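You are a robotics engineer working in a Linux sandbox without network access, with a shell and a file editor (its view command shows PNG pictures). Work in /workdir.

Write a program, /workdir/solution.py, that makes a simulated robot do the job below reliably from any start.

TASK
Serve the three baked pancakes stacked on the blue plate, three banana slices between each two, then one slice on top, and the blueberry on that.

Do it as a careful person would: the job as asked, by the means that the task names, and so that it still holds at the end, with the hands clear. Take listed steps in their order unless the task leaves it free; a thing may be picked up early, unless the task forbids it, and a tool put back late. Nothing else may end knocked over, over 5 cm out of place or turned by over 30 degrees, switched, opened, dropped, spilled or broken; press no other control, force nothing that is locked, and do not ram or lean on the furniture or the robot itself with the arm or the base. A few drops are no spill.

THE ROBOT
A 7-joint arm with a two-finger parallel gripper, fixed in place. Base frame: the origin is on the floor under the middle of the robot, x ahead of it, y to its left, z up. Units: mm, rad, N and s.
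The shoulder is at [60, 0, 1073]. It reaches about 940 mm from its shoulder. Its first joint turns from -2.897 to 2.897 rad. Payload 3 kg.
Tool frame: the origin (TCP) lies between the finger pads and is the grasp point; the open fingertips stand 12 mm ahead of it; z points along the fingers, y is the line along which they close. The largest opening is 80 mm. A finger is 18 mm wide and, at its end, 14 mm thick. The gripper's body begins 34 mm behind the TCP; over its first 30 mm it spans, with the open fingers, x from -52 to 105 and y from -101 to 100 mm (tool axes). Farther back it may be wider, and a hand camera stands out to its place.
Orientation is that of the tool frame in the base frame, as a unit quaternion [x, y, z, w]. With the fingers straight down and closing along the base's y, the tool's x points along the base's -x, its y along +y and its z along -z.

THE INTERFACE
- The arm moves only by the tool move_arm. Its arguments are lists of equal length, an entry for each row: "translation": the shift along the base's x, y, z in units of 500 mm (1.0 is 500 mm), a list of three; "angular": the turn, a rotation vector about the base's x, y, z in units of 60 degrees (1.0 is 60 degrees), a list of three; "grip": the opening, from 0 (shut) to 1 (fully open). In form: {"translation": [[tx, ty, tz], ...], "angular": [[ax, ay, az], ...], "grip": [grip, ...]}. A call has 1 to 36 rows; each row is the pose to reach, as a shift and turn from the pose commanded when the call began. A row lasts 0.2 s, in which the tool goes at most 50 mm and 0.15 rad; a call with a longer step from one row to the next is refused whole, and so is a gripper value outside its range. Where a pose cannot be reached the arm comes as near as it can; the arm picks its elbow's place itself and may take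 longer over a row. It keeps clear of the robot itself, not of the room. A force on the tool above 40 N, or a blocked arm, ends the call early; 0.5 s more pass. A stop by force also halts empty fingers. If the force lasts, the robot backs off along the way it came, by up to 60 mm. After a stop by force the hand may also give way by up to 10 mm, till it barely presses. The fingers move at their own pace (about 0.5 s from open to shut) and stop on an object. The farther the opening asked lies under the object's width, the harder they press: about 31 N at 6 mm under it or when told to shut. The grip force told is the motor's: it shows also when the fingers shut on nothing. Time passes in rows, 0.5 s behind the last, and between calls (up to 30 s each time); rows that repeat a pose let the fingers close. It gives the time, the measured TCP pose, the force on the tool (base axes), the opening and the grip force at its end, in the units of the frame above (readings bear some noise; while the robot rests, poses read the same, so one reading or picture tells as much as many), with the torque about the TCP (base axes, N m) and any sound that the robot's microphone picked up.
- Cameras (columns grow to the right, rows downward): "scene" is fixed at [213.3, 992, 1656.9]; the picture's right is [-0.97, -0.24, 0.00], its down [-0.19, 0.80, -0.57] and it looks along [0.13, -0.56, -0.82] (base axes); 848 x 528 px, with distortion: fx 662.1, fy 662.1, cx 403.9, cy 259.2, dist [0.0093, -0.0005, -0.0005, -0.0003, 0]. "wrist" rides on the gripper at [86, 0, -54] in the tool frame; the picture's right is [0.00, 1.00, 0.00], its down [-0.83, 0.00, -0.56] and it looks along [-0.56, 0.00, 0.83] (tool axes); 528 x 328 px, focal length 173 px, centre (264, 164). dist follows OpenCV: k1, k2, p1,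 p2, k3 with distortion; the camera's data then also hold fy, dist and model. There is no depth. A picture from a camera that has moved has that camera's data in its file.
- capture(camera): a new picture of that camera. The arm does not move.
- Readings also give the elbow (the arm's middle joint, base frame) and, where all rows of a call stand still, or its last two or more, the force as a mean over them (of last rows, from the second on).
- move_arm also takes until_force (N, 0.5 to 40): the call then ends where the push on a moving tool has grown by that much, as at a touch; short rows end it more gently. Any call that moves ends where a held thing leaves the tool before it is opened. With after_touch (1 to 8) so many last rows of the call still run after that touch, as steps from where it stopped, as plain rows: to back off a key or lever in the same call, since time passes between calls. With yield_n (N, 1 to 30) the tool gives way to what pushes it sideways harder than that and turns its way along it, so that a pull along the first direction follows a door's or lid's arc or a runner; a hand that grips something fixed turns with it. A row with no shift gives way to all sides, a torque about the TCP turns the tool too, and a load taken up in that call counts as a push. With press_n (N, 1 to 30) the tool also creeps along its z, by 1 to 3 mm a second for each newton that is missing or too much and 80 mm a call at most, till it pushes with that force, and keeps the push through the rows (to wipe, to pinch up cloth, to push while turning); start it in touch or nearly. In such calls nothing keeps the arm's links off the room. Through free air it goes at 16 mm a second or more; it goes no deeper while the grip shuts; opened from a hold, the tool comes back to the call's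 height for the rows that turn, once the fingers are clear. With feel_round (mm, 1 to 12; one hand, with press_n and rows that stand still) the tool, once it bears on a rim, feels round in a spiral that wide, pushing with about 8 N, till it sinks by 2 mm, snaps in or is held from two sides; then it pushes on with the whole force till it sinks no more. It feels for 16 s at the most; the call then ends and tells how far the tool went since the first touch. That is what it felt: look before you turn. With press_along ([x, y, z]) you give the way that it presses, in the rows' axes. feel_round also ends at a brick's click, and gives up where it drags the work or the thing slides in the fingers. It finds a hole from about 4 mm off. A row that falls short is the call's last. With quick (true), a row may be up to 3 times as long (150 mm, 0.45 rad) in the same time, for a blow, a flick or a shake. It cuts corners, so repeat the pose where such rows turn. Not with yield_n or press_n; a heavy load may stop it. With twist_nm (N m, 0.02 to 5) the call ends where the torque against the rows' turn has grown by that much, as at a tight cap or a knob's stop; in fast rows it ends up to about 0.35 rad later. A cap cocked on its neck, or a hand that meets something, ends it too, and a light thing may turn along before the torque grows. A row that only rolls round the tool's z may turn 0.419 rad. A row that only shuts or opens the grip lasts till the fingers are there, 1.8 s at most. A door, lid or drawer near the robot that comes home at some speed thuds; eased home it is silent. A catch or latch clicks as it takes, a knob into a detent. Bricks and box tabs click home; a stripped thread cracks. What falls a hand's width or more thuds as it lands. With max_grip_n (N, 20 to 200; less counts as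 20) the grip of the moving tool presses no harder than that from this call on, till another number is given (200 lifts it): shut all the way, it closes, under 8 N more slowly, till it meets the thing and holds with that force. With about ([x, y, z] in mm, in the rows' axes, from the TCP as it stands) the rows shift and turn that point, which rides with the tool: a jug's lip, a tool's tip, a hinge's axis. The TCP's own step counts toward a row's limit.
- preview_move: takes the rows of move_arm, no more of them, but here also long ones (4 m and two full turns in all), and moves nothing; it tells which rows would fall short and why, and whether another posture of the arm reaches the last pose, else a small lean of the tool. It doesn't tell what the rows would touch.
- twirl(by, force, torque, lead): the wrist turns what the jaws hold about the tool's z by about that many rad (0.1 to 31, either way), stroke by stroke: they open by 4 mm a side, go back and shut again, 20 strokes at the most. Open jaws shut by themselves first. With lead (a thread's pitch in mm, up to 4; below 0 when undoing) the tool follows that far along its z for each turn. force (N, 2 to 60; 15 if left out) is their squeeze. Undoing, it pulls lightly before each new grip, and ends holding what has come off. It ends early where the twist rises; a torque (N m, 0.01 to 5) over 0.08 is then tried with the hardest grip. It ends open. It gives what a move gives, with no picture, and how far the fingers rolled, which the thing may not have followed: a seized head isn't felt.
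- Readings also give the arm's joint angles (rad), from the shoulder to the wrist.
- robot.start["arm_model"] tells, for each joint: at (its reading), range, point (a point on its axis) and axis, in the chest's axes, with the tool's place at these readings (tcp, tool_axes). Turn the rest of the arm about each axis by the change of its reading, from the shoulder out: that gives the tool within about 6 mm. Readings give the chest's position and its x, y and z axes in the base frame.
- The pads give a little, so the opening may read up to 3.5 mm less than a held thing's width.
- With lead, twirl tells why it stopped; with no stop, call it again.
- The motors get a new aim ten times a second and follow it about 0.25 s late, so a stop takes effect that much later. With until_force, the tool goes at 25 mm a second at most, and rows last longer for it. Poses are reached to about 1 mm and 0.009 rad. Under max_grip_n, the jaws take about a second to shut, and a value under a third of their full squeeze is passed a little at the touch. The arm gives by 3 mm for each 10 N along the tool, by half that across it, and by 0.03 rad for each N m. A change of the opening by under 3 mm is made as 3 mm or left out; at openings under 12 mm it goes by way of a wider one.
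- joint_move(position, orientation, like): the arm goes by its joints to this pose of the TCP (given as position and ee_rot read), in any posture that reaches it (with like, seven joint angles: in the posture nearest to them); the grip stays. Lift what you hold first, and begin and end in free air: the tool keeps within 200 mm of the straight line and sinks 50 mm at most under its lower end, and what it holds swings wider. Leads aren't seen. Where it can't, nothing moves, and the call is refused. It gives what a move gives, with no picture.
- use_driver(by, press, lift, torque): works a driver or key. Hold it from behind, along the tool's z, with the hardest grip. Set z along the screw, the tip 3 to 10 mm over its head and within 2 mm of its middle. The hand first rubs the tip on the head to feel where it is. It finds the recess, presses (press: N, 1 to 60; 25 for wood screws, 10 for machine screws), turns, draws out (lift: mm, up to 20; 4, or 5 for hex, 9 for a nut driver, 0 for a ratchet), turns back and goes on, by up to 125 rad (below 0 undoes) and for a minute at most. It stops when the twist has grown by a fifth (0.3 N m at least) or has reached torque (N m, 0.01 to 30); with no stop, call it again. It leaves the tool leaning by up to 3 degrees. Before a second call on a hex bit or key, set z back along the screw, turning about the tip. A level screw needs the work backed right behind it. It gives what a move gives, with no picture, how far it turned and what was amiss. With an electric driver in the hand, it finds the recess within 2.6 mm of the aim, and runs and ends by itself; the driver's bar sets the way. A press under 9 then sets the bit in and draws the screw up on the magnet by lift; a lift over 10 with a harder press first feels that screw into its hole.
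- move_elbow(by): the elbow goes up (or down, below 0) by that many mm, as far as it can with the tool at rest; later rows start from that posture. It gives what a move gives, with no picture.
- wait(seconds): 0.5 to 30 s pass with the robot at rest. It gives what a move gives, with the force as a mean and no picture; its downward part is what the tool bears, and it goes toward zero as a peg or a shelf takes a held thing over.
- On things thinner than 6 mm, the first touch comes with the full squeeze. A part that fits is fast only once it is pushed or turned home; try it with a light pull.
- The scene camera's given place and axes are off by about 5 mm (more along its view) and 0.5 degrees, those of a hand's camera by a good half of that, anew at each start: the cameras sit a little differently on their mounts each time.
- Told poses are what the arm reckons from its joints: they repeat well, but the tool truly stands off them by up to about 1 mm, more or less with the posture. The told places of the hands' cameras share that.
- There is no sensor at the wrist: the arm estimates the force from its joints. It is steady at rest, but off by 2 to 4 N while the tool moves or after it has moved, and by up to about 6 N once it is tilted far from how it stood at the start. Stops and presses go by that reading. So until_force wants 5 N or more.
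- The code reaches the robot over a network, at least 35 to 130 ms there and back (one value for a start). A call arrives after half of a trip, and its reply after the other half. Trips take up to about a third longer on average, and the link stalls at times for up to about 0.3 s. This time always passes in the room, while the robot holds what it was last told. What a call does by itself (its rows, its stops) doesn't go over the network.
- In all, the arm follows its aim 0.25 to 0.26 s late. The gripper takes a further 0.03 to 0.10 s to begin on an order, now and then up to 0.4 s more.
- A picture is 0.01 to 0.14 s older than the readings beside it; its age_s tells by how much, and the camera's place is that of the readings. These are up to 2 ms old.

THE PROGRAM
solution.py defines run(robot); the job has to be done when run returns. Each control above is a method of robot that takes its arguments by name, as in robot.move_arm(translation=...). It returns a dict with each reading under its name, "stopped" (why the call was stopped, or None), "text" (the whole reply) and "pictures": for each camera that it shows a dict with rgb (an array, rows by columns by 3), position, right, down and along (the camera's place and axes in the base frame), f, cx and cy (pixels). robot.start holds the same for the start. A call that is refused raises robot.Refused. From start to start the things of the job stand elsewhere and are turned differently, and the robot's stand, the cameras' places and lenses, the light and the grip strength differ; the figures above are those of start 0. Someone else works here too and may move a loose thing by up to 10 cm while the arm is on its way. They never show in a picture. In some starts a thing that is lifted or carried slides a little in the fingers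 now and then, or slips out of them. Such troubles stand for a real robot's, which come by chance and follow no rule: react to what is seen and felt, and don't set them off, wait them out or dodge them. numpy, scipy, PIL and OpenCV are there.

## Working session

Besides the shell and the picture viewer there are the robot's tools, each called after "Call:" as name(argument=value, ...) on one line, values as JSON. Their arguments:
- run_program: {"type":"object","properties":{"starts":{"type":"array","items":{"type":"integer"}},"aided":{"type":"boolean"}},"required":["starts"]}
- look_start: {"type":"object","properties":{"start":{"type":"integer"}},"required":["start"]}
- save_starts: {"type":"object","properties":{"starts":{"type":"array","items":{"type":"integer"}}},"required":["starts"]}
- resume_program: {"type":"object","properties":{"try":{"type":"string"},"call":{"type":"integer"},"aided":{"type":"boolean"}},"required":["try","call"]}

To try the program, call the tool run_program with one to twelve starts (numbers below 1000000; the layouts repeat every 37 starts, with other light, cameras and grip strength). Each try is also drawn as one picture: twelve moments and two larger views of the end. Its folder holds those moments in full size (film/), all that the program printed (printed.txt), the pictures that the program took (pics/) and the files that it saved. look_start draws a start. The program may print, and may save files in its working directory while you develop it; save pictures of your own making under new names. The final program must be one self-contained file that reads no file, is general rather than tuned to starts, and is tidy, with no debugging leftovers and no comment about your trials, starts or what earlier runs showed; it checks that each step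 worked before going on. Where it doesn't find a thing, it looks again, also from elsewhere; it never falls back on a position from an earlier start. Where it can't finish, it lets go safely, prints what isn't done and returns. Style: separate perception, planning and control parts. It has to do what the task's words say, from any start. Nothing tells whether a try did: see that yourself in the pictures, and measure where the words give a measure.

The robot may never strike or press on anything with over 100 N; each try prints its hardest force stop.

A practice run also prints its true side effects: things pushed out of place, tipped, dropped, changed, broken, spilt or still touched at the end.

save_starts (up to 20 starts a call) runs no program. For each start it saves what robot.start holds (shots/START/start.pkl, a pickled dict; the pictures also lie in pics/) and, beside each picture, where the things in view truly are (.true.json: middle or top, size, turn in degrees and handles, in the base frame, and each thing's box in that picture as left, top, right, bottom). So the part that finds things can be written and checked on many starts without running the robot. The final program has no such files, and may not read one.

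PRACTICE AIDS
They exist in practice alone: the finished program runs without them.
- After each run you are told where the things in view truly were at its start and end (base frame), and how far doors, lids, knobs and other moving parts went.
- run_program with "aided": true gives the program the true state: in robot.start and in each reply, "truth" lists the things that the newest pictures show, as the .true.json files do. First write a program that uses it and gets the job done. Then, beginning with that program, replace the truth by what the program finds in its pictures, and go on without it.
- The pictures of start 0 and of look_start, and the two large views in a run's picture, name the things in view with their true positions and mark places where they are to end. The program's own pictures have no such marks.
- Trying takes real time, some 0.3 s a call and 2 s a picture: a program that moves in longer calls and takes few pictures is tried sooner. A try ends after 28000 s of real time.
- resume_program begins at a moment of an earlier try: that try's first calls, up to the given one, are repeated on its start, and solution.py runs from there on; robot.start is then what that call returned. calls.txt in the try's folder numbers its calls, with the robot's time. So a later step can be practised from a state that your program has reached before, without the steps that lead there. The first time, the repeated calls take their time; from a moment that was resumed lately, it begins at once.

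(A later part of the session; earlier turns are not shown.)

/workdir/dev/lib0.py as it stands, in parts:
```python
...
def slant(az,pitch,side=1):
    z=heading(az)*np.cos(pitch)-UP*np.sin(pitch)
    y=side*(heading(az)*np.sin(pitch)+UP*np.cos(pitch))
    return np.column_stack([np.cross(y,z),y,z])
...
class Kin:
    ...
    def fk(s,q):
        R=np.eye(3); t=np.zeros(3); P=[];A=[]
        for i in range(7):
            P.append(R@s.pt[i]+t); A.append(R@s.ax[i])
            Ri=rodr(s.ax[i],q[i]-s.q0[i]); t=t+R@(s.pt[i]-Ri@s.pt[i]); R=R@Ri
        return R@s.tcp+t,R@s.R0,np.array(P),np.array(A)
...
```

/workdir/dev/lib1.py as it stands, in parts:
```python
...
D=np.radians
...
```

```bash
cd /workdir
cat > dev/t1.py <<'E'
exec(open('dev/lib0.py').read())
import pickle
s=pickle.load(open('shots/0/start.pkl','rb')); K=Kin(s); D=np.radians
def ik6(p,R,q):
    for k in range(25):
        pp,RR,P,A=K.fk(q); e=np.r_[(p-pp)/300,cv2.Rodrigues(R@RR.T)[0].ravel()]
        if np.linalg.norm(e)<1e-3: break
        J=np.vstack([np.cross(A,pp-P).T/300,A.T]); J[:,2]=0
        dq=J.T@np.linalg.solve(J@J.T+1e-3*np.eye(6),e); q=q+dq*min(1,.3/np.abs(dq).max())
    return q,np.linalg.norm(e)*300
for side in (-1,1):
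  for pitch,z in ((8,900),(26,850),(55,820)):
    print('side',side,'pitch',pitch,' delta:',*['%5d'%(side*d) for d in (10,20,30,40,55,70,85,100)])
    for dist in (420,520,650,780,850,890):
        out=[]
        for d in (10,20,30,40,55,70,85,100):
            az=D(60); h=az+D(side*d); q=np.array([az,.3,0,2,0,.9,.4 if side>0 else -.8])
            for t in np.linspace(0,1,9):
                r=550+(dist-550)*t; q,e=ik6(np.r_[60+r*np.cos(az),r*np.sin(az),950+(z-950)*t],slant(h,D(90+(pitch-90)*min(1,t*1.3)),side),q)
            m=np.minimum(q-K.lim[:,0],K.lim[:,1]-q); m[3]=q[3]-.47
            out.append('  ---' if e>2 else '%3.1f/%d'%(m.min(),m.argmin()+1))
        print('%22d'%dist,*['%5s'%o for o in out])
E
python3 dev/t1.py
python3 - <<'E'
import json,numpy as np
for i in range(27):
    t=json.load(open(f'/workdir/shots/{i}/pics/000_scene.true.json'))['things']
    P=[x for x in t if x['name']=='baked pancake']; pl=[x for x in t if x['name']=='blue plate'][0]['centre']
    f=lambda c:(np.hypot(c[0]-60,c[1]),np.degrees(np.arctan2(c[1],c[0]-60)))
    print(i,*['%d/%d'%(f(x['centre'])[0],P[0]['yaw']+90-f(x['centre'])[1]) for x in P],'pl %d'%f(pl)[0],'fr %d'%max(f(x['centre'])[0] for x in t if x['name'][:3] in('ban','blu') and 'plate' not in x['name']),end=' | ' if i%3<2 else '\n')
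E
```

```text
side -1 pitch 8  delta:   -10   -20   -30   -40   -55   -70   -85  -100
                   420 0.0/5 0.3/5 0.6/5 0.7/7 0.8/7 0.8/7 0.9/7 0.9/7
                   520 -0.0/5 0.3/5 0.5/5 0.8/5 0.9/7 0.9/7 1.0/7 1.0/7
                   650 -0.0/5 0.3/5 0.5/5 0.7/5 1.0/7 1.0/2 0.9/2 0.7/2
                   780 0.0/5 0.3/5 0.6/5 0.8/5 0.8/2 0.7/2 0.1/4   ---
                   850 0.1/5 0.4/5 0.6/5 0.7/2 0.5/4   ---   ---   ---
                   890 0.2/5 0.5/5 0.5/4 0.4/4   ---   ---   ---   ---
side -1 pitch 26  delta:   -10   -20   -30   -40   -55   -70   -85  -100
                   420 0.0/5 0.3/5 0.5/5 0.7/7 0.8/7 0.9/7 0.9/7 0.9/7
                   520 0.0/5 0.3/5 0.5/5 0.8/5 0.9/7 1.0/7 1.0/7 1.0/7
                   650 0.0/5 0.3/5 0.6/5 0.9/5 1.1/2 1.0/2 0.9/2 0.8/2
                   780 0.2/5 0.5/5 0.8/5 0.9/2 0.8/2 0.7/2 0.3/4   ---
                   850 0.5/5 0.7/2 0.7/2 0.6/2 0.5/4   ---   ---   ---
                   890 0.3/4 0.4/4 0.4/4 0.3/4   ---   ---   ---   ---
side -1 pitch 55  delta:   -10   -20   -30   -40   -55   -70   -85  -100
                   420 0.1/5 0.4/5 0.7/5 0.9/5 1.1/6 1.1/7 1.1/7 1.0/7
                   520 0.3/5 0.6/5 0.9/6 1.0/6 1.1/6 1.2/6 1.2/7 1.2/7
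                   650 0.6/6 0.7/6 0.8/6 1.0/6 1.1/2 1.1/2 1.0/2 1.0/2
                   780 0.7/6 0.8/6 0.8/2 0.8/2 0.8/2 0.7/2 0.5/4   ---
                   850 0.6/2 0.6/2 0.6/2 0.5/4 0.3/4   ---   ---   ---
                   890 0.3/4 0.2/4   ---   ---   ---   ---   ---   ---
side 1 pitch 8  delta:    10    20    30    40    55    70    85   100
                   420 0.0/5 0.3/5 0.6/5 0.9/5 1.2/5 1.4/2 1.3/2 1.3/2
                   520 -0.0/5 0.3/5 0.5/5 0.8/5 1.1/5 1.3/2 1.2/2 1.1/2
                   650 -0.0/5 0.3/5 0.5/5 0.7/5 1.1/5 1.0/2 0.9/2 0.7/2
                   780 0.0/5 0.3/5 0.6/5 0.8/5 0.8/2 0.7/2 0.1/4   ---
                   850 0.1/5 0.4/5 0.6/5 0.7/2 0.5/4   ---   ---   ---
                   890 0.2/5 0.5/5 0.5/4 0.4/4   ---   ---   ---   ---
side 1 pitch 26  delta:    10    20    30    40    55    70    85   100
                   420 0.0/5 0.3/5 0.5/5 0.8/5 1.2/5 1.5/2 1.4/2 1.3/2
                   520 -0.0/5 0.3/5 0.5/5 0.8/5 1.1/5 1.3/2 1.2/2 1.1/2
                   650 0.0/5 0.3/5 0.6/5 0.9/5 1.1/2 1.0/2 0.9/2 0.8/2
                   780 0.2/5 0.5/5 0.8/5 0.9/2 0.8/2 0.7/2 0.3/4   ---
                   850 0.5/5 0.7/2 0.7/2 0.6/2 0.5/4   ---   ---   ---
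                   890 0.3/4 0.4/4 0.4/4 0.3/4   ---   ---   ---   ---
side 1 pitch 55  delta:    10    20    30    40    55    70    85   100
                   420 0.1/5 0.4/5 0.7/5 0.9/5 1.1/6 1.2/6 1.3/6 1.4/6
                   520 0.3/5 0.6/5 0.9/6 1.0/6 1.1/6 1.2/6 1.3/2 1.3/2
                   650 0.6/6 0.7/6 0.8/6 1.0/6 1.1/2 1.1/2 1.0/2 1.0/2
                   780 0.7/6 0.8/6 0.8/2 0.8/2 0.8/2 0.7/2 0.5/4   ---
                   850 0.6/2 0.6/2 0.6/2 0.5/4 0.3/4   ---   ---   ---
                   890 0.3/4 0.2/4   ---   ---   ---   ---   ---   ---
0 714/-32 662/-24 774/-20 pl 711 fr 830 | 1 792/-9 782/-1 906/0 pl 670 fr 778 | 2 700/-39 636/-32 741/-26 pl 661 fr 688
3 558/-58 468/-51 549/-40 pl 531 fr 758 | 4 786/-39 724/-32 827/-27 pl 675 fr 704 | 5 670/-30 622/-21 736/-17 pl 591 fr 775
6 665/-36 607/-28 716/-22 pl 642 fr 598 | 7 756/-28 710/-21 824/-17 pl 647 fr 798 | 8 699/-39 636/-31 741/-26 pl 709 fr 860
9 849/-39 785/-33 889/-28 pl 677 fr 737 | 10 829/-38 768/-31 873/-26 pl 794 fr 778 | 11 740/-14 722/-6 845/-4 pl 607 fr 745
12 653/-8 646/1 769/1 pl 712 fr 762 | 13 765/-27 721/-20 837/-16 pl 740 fr 805 | 14 759/-40 694/-33 797/-28 pl 686 fr 807
15 796/-35 739/-28 847/-24 pl 621 fr 589 | 16 778/-49 699/-43 789/-36 pl 601 fr 600 | 17 684/-6 680/2 804/3 pl 713 fr 838
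18 797/-39 734/-32 838/-27 pl 699 fr 759 | 19 825/-72 723/-69 767/-60 pl 653 fr 709 | 20 814/-48 738/-42 829/-36 pl 648 fr 722
21 585/-46 513/-38 610/-30 pl 596 fr 625 | 22 752/-63 658/-59 723/-50 pl 672 fr 676 | 23 708/-54 623/-48 706/-40 pl 596 fr 706
24 831/-38 768/-32 872/-27 pl 776 fr 733 | 25 708/-23 671/-15 790/-12 pl 687 fr 762 | 26 754/-14 734/-6 857/-4 pl 768 fr 691
```

```bash
cd /workdir && ls && ls dev runs shots && cat dev/lib0.py
```

```text
dev
pics
runs
shots
solution.py
start0
dev:
a.png
b.png
e1.py
e2.py
e3.py
lib0.py
lib1.py
m.py
mk.sh
sheet.py
t1.py

runs:
003_start16
004_start16
005_start16
006_start16
007_start16
008_start16
009_start16
010_start16
011_start16
012_start16
013_start1
013_start16
014_start16
015_start16
016_start16
017_start7
018_start16
018_start7
019_start7
020_start7
x

shots:
0
1
10
11
12
13
14
15
16
17
18
19
2
20
21
22
23
24
25
26
3
4
5
6
7
8
9
import numpy as np, cv2, json
from scipy.spatial.transform import Rotation as Rot
def unit(v): v=np.asarray(v,float); return v/np.linalg.norm(v)
UP=np.array([0,0,1.0])
def heading(a): return np.array([np.cos(a),np.sin(a),0.0])
def slant(az,pitch,side=1):
    z=heading(az)*np.cos(pitch)-UP*np.sin(pitch)
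    y=side*(heading(az)*np.sin(pitch)+UP*np.cos(pitch))
    return np.column_stack([np.cross(y,z),y,z])
def down(az):
    "fingers down, camera looks toward az"
    x=-heading(az); z=-UP
    return np.column_stack([x,np.cross(z,x),z])
def rodr(a,t):
    K=np.array([[0,-a[2],a[1]],[a[2],0,-a[0]],[-a[1],a[0],0]])
    return np.eye(3)+np.sin(t)*K+(1-np.cos(t))*K@K
class Kin:
    def __init__(s,start):
        m=start['arm_model']; c=np.array(start['chest position'])
        s.q0=np.array(m['at']); s.lim=np.array(m['range']); s.pt=np.array(m['point'])+c
        s.ax=np.array([unit(a) for a in m['axis']]); s.tcp=np.array(m['tcp'])+c; s.R0=Rot.from_matrix(np.array(m['tool_axes']).T).as_matrix()
    def fk(s,q):
        R=np.eye(3); t=np.zeros(3); P=[];A=[]
        for i in range(7):
            P.append(R@s.pt[i]+t); A.append(R@s.ax[i])
            Ri=rodr(s.ax[i],q[i]-s.q0[i]); t=t+R@(s.pt[i]-Ri@s.pt[i]); R=R@Ri
        return R@s.tcp+t,R@s.R0,np.array(P),np.array(A)
    def ik(s,p,R,q,it=60,center=0.1):
        q=np.array(q,float); mid=s.lim.mean(1); half=(s.lim[:,1]-s.lim[:,0])/2
        for k in range(it):
            pp,RR,P,A=s.fk(q)
            e=np.r_[(p-pp)/300,cv2.Rodrigues(R@RR.T)[0].ravel()]
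            J=np.vstack([np.cross(A,pp-P).T/300,A.T])
            Ji=J.T@np.linalg.inv(J@J.T+1e-3*np.eye(6))
            u=(q-mid)/half
            dq=Ji@e+(np.eye(7)-Ji@J)@(-center*u**5*3)*(k<it-8)
            dq*=min(1,0.4/(np.abs(dq).max()+1e-9))
            q=np.clip(q+dq,s.lim[:,0],s.lim[:,1])
        return q,np.linalg.norm(e)*300,np.min(np.minimum(q-s.lim[:,0],s.lim[:,1]-q))
```

```bash
cd /workdir && cat dev/lib1.py dev/e1.py dev/m.py dev/mk.sh
```

```text
np.set_printoptions(precision=2,suppress=True,linewidth=170)
D=np.radians
class Arm:
    def __init__(s,robot):
        s.r=robot; s.last=robot.start; s.sync(); s.w=robot.start['gripper_width']; s.n=0
    def sync(s):
        s.p=np.array(s.last['position'],float); s.R=Rot.from_quat(s.last['ee_rot']).as_matrix()
    def rows(s,rows,**kw):
        for k in range(0,len(rows),36):
            ch=rows[k:k+36]
            s.last=s.r.move_arm(translation=[((p-s.p)/500).tolist() for p,R,w in ch],
                angular=[(Rot.from_matrix(R@s.R.T).as_rotvec()/(np.pi/3)).tolist() for p,R,w in ch],
                grip=[float(np.clip(w/80,0,1)) for p,R,w in ch],**kw)
            s.p,s.R,s.w=ch[-1]
            if s.last['stopped']:
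                print('STOPPED',s.last['stopped'][:55]); s.sync(); return False
        return True
    def line(s,a,b,step=30,turn=0.1,n=1):
        rv=Rot.from_matrix(b[1]@a[1].T).as_rotvec()
        n=int(max(n,np.ceil(np.linalg.norm(b[0]-a[0])/step),np.ceil(np.linalg.norm(rv)/turn)))
        return [(a[0]+(b[0]-a[0])*t,Rot.from_rotvec(rv*t).as_matrix()@a[1],a[2]+(b[2]-a[2])*t) for t in np.arange(1,n+1)/n]
    def go(s,p=None,R=None,w=None,step=30,turn=0.1,n=1,hold=0,**kw):
        b=(s.p if p is None else np.array(p,float),s.R if R is None else R,s.w if w is None else w)
        return s.rows(s.line((s.p,s.R,s.w),b,step,turn,n)+[b]*hold,**kw)
    def jump(s,p,R,like=None):
        kw={} if like is None else {'like':[float(x) for x in like]}
        s.last=s.r.joint_move(position=[float(x) for x in p],orientation=Rot.from_matrix(R).as_quat().tolist(),**kw)
        s.sync(); s.go(p,R)
    def rep(s,tag=''):
        l=s.last
        print(tag,'t',l['time_s'],'pos',l['position'],'err',np.array(l['position'])-s.p,'F',l['force'],'w',l['gripper_width'],'gf',l['gripper_force'],'snd',l.get('sound'))
    def snap(s,tag,cams=('scene',),names=('baked pancake',)):
        s.rep(tag); T=[]
        for c in cams:
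            o=s.r.capture(camera=c); T=o.get('truth',[])
            if isinstance(T,dict): T=T['things']
        for x in T:
            if x['name'] in names: print('      ',x['name'],x['centre'],'tilt',x.get('tilt'),x['foot_top_z'],x['size'])
        return T
def truth(o,name):
    T=o['truth'] if isinstance(o,dict) else o
    if isinstance(T,dict): T=T['things']
    return [x for x in T if x['name']==name]
def tip_pose(L,az,pitch,side,w,back=0):
    "pose whose lower finger's inner face, back mm behind the tip, is at L"
    R=slant(az,pitch,side); u=R[:,1]*side
    return (L+u*w/2-R[:,2]*(12-back),R,w)
def tilted(az,th,psi,side):
    return rodr(np.cross(UP,heading(az)),th)@slant(az+psi,0,side)
def pad_pose(B,R,side,w,zb=-3.5):
    "pose whose lower pad has the point at tool z=zb at B"
    return (B+R[:,1]*side*w/2-R[:,2]*zb,R,w)
def grid(A,lo):
    cur=A.last['gripper_width']; n=np.floor(cur-lo); return cur-n
def inhand(A,tag):
    o=A.r.capture(camera='wrist'); l=A.last; p=np.array(l['position']); R=Rot.from_quat(l['ee_rot']).as_matrix()
    P=truth(o,'baked pancake')
    if not P: print(tag,'none'); return
    x=min(P,key=lambda x:np.linalg.norm(np.array(x['centre'])-p-R[:,2]*40))
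    print('%-8s t %.1f'%(tag,l['time_s']),'c',x['centre'],'tilt',x['tilt'],'tool',(R.T@(np.array(x['centre'])-p)).round(1),'w',l['gripper_width'],'gf',l['gripper_force'],'F',l['force'])
    return np.array(x['centre'])
def pick(A,c,az,th,psi,side,rB=41,gap=12.6):
    h=heading(az); R=tilted(az,th,psi,side); zt=heading(az+psi)
    B=c-h*rB; B[2]=815-2-9*abs(np.sin(psi))*np.sin(th)
    pre=pad_pose(B-zt*40,R,side,80)
    A.go(pre[0]+UP*150,slant(az+psi,D(90),side),80,step=45,turn=.14)
    A.go(pre[0]+UP*80,R,turn=.14); A.go(*pre,step=20)
    A.go(*pad_pose(B,R,side,80),step=10); inhand(A,'in')
    piv=c+h*46; piv[2]=821
    def at(f):
        Q=rodr(np.cross(UP,h),f); return piv+h*6*f+Q@(-h*(46+rB)-UP*6)
    rows=[pad_pose(at(f),R,side,80) for f in (0,D(3),D(6))]
    top=th+D(1.5)
    for t in np.linspace(0,1,6)[1:]: rows.append(pad_pose(at(D(6)+(top-D(6))*t),R,side,80-62*t))
    A.rows(rows); inhand(A,'raised')
    w=grid(A,gap)
    A.rows([pad_pose(at(top),R,side,w+.2)]); inhand(A,'closed')
    A.go(A.p+UP*50,step=10); inhand(A,'up')

BODY=np.array([[x,y,z] for x in (-31,0,31) for y,z in [(y,-34) for y in range(40,101,5)]+[(100,z) for z in range(-40,-101,-10)]],float)
def clearance(pose,side,plate):
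    p,R,w=pose; P=(BODY*[1,-side,1])@R.T+p
    r=np.linalg.norm(P[:,:2]-plate[:2],axis=1)
    return np.min(P[:,2]-np.where(r<116,780,760))
def lay(A,T,zs,az,psi,side,plate,rB=46,droop=D(7.5),over=1.5,verbose=True,margin=4,short=6,nrow=8):
    h=heading(az); a=np.cross(UP,h); piv=np.array([T[0],T[1],zs+6.])+h*(46-short)
    def at(f): return piv+h*6*f+rodr(a,f)@(-h*(46+rB)-UP*6)
    w0=A.last['gripper_width']
    for th in D(np.arange(10,70,1.)):
        R=tilted(az,th,psi,side); first=pad_pose(at(th+droop)-R[:,1]*side*16*np.sin(droop),R,side,w0)
        if clearance(first,side,plate)>margin+over: break
    p=first[0]; ths=[th]
    A.go(np.r_[p[:2],max(A.p[2],p[2]+30)],R,step=30); A.go(p+UP*12,step=15); inhand(A,'above')
    A.go(p-UP*over,step=4); inhand(A,'touch')
    rows=[]; on_plate=zs<775; f_end=D(15) if on_plate else D(-1)
    for t in np.linspace(0,1,nrow+1)[1:]:
        f=th+(f_end-th)*t; w=w0+(80-w0)*min(1,t*1.35)
        for q in np.arange(ths[-1]-.05,1.4,.01):
            row=pad_pose(at(f),tilted(az,q,psi,side),side,w)
            if clearance(row,side,plate)>margin and clearance(pad_pose(at(f),row[1],side,max(w0,w-10)),side,plate)>0: break
        ths.append(q); rows.append(row)
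    print('pitches',np.degrees(ths).round())
    if verbose:
        A.rows(rows[:2]); inhand(A,'open1'); A.rows(rows[2:5]); inhand(A,'open2'); A.rows(rows[5:])
    else: A.rows(rows)
    inhand(A,'down')
    if on_plate:
        A.go(*pad_pose(at(f_end)-h*3,tilted(az,D(68),psi,side),side,80),turn=.08); inhand(A,'steep')
        A.go(A.p-h*8+UP*6,step=5); inhand(A,'out')
    else:
        A.go(A.p-h*24+UP*2,step=8); inhand(A,'out')
    A.go(A.p+UP*60-h*15,step=20); return inhand(A,'clear')
def leaning(p,lean=None):
    az=np.arctan2(p[1],p[0]-60)-D(25)
    return rodr(np.cross(UP,heading(az)),-lean)@down(az+np.pi)
def slice_to(A,c,T,zs,lo=30.,wo=40,dz=14):
    c=np.array(c,float); lean=D(np.clip((np.hypot(c[0]-60,c[1])-740)/4,0,30)); c[2]=772+dz+9*np.sin(lean)-12*(1-np.cos(lean)); hz=c[2]-772
    off=lambda R:-R[:,2]*4*[1,1,0]
    R=leaning(c,lean); c=c+off(R)
    A.go(np.r_[A.p[:2],max(A.p[2],890)]); A.go(np.r_[c[:2],890],R,wo,step=45,turn=.14); A.go(c+UP*20,step=35); A.go(c,step=10)
    A.go(w=grid(A,lo)+.3); w=A.last['gripper_width'];g=A.last['gripper_force']
    A.go(c+UP*(zs+30-772),step=20)
    R=leaning(T,lean); p=np.array([T[0],T[1],zs+hz+.3])+off(R)
    for k in range(3):
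        if A.go(p+UP*25,R,step=40,turn=.14): break
    A.go(p,step=8); w2=A.last['gripper_width']
    A.go(w=wo-2); A.go(p+UP*30,step=15)
    o=A.r.capture(camera='wrist'); x=min(truth(o,'banana slice' if lo>20 else 'blueberry'),key=lambda x:np.linalg.norm(np.array(x['centre'])-p))
    print('slice',w,g,w2,np.array(x['centre'][:2])-T[:2],x['foot_top_z'],np.degrees(lean).round())
    return np.array(x['centre'])
def run(robot):
    A=Arm(robot); T=robot.start['truth']; P=truth(T,'baked pancake')
    az=D(P[0]['yaw']+90); side=-1
    pl=np.array(truth(T,'blue plate')[0]['centre']); S=[x['centre'] for x in truth(T,'banana slice')]
    S.sort(key=lambda c:np.hypot(c[0]-60,c[1]))
    azp=np.arctan2(pl[1],pl[0]-60)-D(30)
    pick(A,np.array(P[1]['centre'],float),az,D(24),0,side,rB=42)
    c=lay(A,pl,766,azp,0,side,pl,short=10)
    for k in range(3): slice_to(A,S.pop(0),c+heading(azp+k*D(120))*34,778)
    A.go(A.p+UP*100)
    pick(A,np.array(P[0]['centre'],float),az,D(24),0,side,rB=42)
    print('target',c)
    c=lay(A,c,793,azp,0,side,pl)
#!/usr/bin/env python3
"m.py run cols scale crop(x0,y0,x1,y1 or -) rot names..."
import sys,cv2,numpy as np,glob,os
run=glob.glob(f'/workdir/runs/{sys.argv[1]}*')[0]; cols=int(sys.argv[2]); sc=float(sys.argv[3]); crop=sys.argv[4]; rot=int(sys.argv[5])
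ims=[]
for n in sys.argv[6:]:
  for f in sorted(glob.glob(f'{run}/pics/{n}.png')):
    im=cv2.imread(f)
    if crop!='-':
        x0,y0,x1,y1=map(int,crop.split(',')); im=im[y0:y1,x0:x1]
    im=np.ascontiguousarray(np.rot90(im,rot))
    im=cv2.resize(im,None,fx=sc,fy=sc,interpolation=cv2.INTER_CUBIC if sc>1 else cv2.INTER_AREA)
    cv2.putText(im,os.path.basename(f)[:5],(3,15),0,0.5,(0,255,255),1); ims.append(im)
H=max(i.shape[0] for i in ims);W=max(i.shape[1] for i in ims)
ims=[cv2.copyMakeBorder(i,0,H-i.shape[0],0,W-i.shape[1],0) for i in ims]
while len(ims)%cols: ims.append(ims[0]*0)
cv2.imwrite('/workdir/dev/a.png',np.vstack([np.hstack(ims[k:k+cols]) for k in range(0,len(ims),cols)]))
#!/bin/bash
cd /workdir; cat "$@" > solution.py
```

```bash
cd /workdir && cat dev/e2.py; cat dev/e3.py; cat dev/t1.py | head -80; cat dev/sheet.py; ls shots/0 shots/0/pics; cat shots/0/pics/000_scene.true.json | head -c 2500; cat shots/0/pics/000_scene.json; cat shots/0/pics/000_wrist.json
```

```text
def run(robot):
    A=Arm(robot); A.w=13.2; print(A.last['text'][:60].replace('\n',' '),A.last['joint angles'])
    A.go(np.r_[A.p[:2],850],slant(D(53),D(45),-1)); print(A.last['stopped'],list(A.last),A.last['text'])
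def run(robot):
    A=Arm(robot); T=robot.start['truth']
    o=robot.preview_move(translation=[[0,.4,0],[0,.4,-.1],[1.,1,0]],angular=[[0,0,1],[0,-1,1],[0,0,0]],grip=[1,1,1]); print({k:v for k,v in o.items() if k!='truth'})
    o=robot.preview_move(translation=[[0,.1,0]],angular=[[0,0,1]],grip=[1]); print({k:v for k,v in o.items() if k!='truth'})
    b=truth(T,'blueberry')[0]; c=np.array(b['centre'],float); c[2]=786; R=down(D(b['yaw']+180))
    A.go(c+UP*140,R,28,step=45,turn=.14); robot.capture(camera='scene'); A.go(c+UP*20);A.go(c,step=12)
    for w in (18.3,17.3,16.3,15.3,13.3,11,0):
        A.go(w=23); A.go(w=w,hold=2,**({} if w else {'max_grip_n':20})); print(w,A.last['gripper_width'],A.last['gripper_force'])
    A.go(w=28)
    A.go(c+UP*140,down(D(b['yaw']+90)));robot.capture(camera='scene')
exec(open('dev/lib0.py').read())
import pickle
s=pickle.load(open('shots/0/start.pkl','rb')); K=Kin(s); D=np.radians
def ik6(p,R,q):
    for k in range(25):
        pp,RR,P,A=K.fk(q); e=np.r_[(p-pp)/300,cv2.Rodrigues(R@RR.T)[0].ravel()]
        if np.linalg.norm(e)<1e-3: break
        J=np.vstack([np.cross(A,pp-P).T/300,A.T]); J[:,2]=0
        dq=J.T@np.linalg.solve(J@J.T+1e-3*np.eye(6),e); q=q+dq*min(1,.3/np.abs(dq).max())
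    return q,np.linalg.norm(e)*300
for side in (-1,1):
  for pitch,z in ((8,900),(26,850),(55,820)):
    print('side',side,'pitch',pitch,' delta:',*['%5d'%(side*d) for d in (10,20,30,40,55,70,85,100)])
    for dist in (420,520,650,780,850,890):
        out=[]
        for d in (10,20,30,40,55,70,85,100):
            az=D(60); h=az+D(side*d); q=np.array([az,.3,0,2,0,.9,.4 if side>0 else -.8])
            for t in np.linspace(0,1,9):
                r=550+(dist-550)*t; q,e=ik6(np.r_[60+r*np.cos(az),r*np.sin(az),950+(z-950)*t],slant(h,D(90+(pitch-90)*min(1,t*1.3)),side),q)
            m=np.minimum(q-K.lim[:,0],K.lim[:,1]-q); m[3]=q[3]-.47
            out.append('  ---' if e>2 else '%3.1f/%d'%(m.min(),m.argmin()+1))
        print('%22d'%dist,*['%5s'%o for o in out])
import pickle,sys,cv2,numpy as np
ids=[int(a) for a in sys.argv[2:]]
ims=[]
for i in ids:
    s=pickle.load(open(f'shots/{i}/start.pkl','rb'))
    im=s['pictures']['scene']['rgb'][:,:,::-1].copy()
    im=cv2.resize(im,(636,396),interpolation=cv2.INTER_AREA)
    cv2.putText(im,str(i),(5,25),0,0.8,(0,255,255),2)
    ims.append(im)
while len(ims)%3: ims.append(ims[0]*0)
cv2.imwrite(sys.argv[1],np.vstack([np.hstack(ims[k:k+3]) for k in range(0,len(ims),3)]))
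shots/0:
pics
start.pkl

shots/0/pics:
000_scene.json
000_scene.png
000_scene.true.json
000_wrist.json
000_wrist.png
000_wrist.true.json
{"time_s": 0.0, "things": [{"name": "baked pancake", "centre": [189.0, 703.0, 821.0], "size": [104.0, 104.0, 12.0], "yaw": -43.0, "tilt": 0, "foot_top_z": [815.0, 827.0], "box": [429, 422, 512, 503]}, {"name": "baked pancake", "centre": [268.0, 629.0, 821.0], "size": [104.0, 104.0, 12.0], "yaw": 27.0, "tilt": 0, "foot_top_z": [815.0, 827.0], "box": [384, 358, 461, 431]}, {"name": "baked pancake", "centre": [358.0, 715.0, 821.0], "size": [104.0, 104.0, 12.0], "yaw": 97.0, "tilt": 0, "foot_top_z": [815.0, 827.0], "box": [299, 400, 380, 480]}, {"name": "banana slice", "centre": [630.0, 414.0, 779.0], "size": [32.0, 32.0, 15.0], "yaw": -71.0, "tilt": 0, "foot_top_z": [772.0, 787.0], "box": [225, 226, 247, 246]}, {"name": "banana slice", "centre": [652.0, 351.0, 779.0], "size": [32.0, 32.0, 15.0], "yaw": -40.0, "tilt": 0, "foot_top_z": [772.0, 787.0], "box": [228, 196, 248, 215]}, {"name": "banana slice", "centre": [673.0, 289.0, 779.0], "size": [32.0, 32.0, 15.0], "yaw": -9.0, "tilt": 0, "foot_top_z": [772.0, 787.0], "box": [230, 167, 249, 186]}, {"name": "banana slice", "centre": [697.0, 436.0, 779.0], "size": [32.0, 32.0, 15.0], "yaw": 22.0, "tilt": 0, "foot_top_z": [772.0, 787.0], "box": [181, 229, 203, 249]}, {"name": "banana slice", "centre": [718.0, 374.0, 779.0], "size": [32.0, 32.0, 15.0], "yaw": 53.0, "tilt": 0, "foot_top_z": [772.0, 787.0], "box": [185, 198, 207, 217]}, {"name": "banana slice", "centre": [739.0, 311.0, 779.0], "size": [32.0, 32.0, 15.0], "yaw": 84.0, "tilt": 0, "foot_top_z": [772.0, 787.0], "box": [189, 169, 209, 188]}, {"name": "banana slice", "centre": [793.0, 364.0, 779.0], "size": [32.0, 32.0, 15.0], "yaw": 115.0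, "tilt": 0, "foot_top_z": [772.0, 787.0], "box": [146, 185, 168, 205]}, {"name": "blueberry", "centre": [771.0, 429.0, 778.0], "size": [18.0, 17.0, 13.0], "yaw": -71.0, "tilt": 0, "foot_top_z": [772.0, 785.0], "box": [147, 222, 158, 232]}, {"name": "blue plate", "centre": [491.0, 566.0, 770.0], "size": [220.0, 217.0, 20.0], "yaw": -28.0, "tilt": 0, "foot_top_z": [760.0, 780.0], "box": [210, 272, 358, 403]}, {"name": "pancake rack", "centre": [279.0, 720.0, 787.0], "size": [176.0, 194.0, 55.0], "yaw": -43.0, "tilt": 0, "foot_top_z": [760.0, 815.0], "box": [318, 393, 462, 537]}]}{"position": [213.3, 992.0, 1656.9], "right": [-0.972, -0.2351, 0.0], "down": [-0.1926, 0.7962, -0.5736], "along": [0.1349, -0.5575, -0.8192], "f": 662.1, "cx": 403.9, "cy": 259.2, "fy": 662.1, "dist": [0.0093, -0.0005, -0.0005, -0.0003, 0], "model": "radial", "age_s": 0.081}{"position": [-17.9, 433.6, 1073.3], "right": [-0.0024, 1.0, -0.0023], "down": [0.8272, 0.0033, 0.5618], "along": [0.5619, -0.0007, -0.8272], "f": 172.8, "cx": 264.0, "cy": 164.0, "age_s": 0.081}
```

View /workdir/shots/0/pics/000_scene.png

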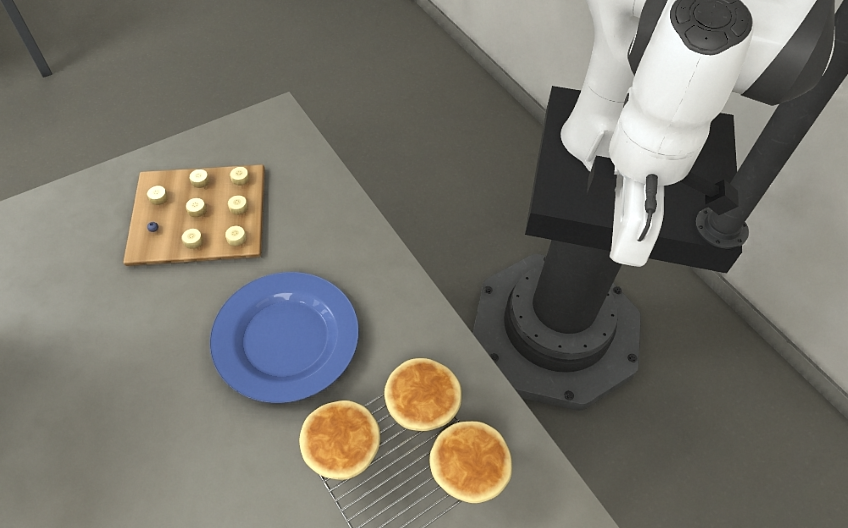

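View /workdir/shots/0/pics/000_wrist.png

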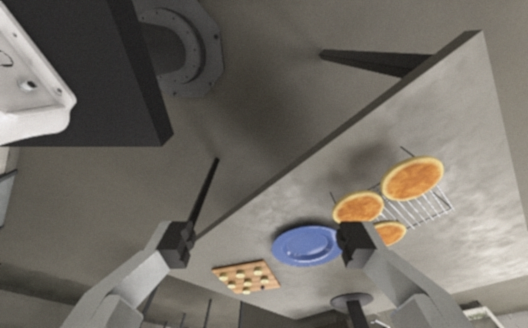

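```bash
cd /workdir && python3 dev/sheet.py dev/a.png 1 2 3 4 5 6 7 8 9 10 11 12 && python3 dev/sheet.py dev/b.png 13 14 15 16 17 18 19 20 21 22 23 24
```

```text
(no output)
```

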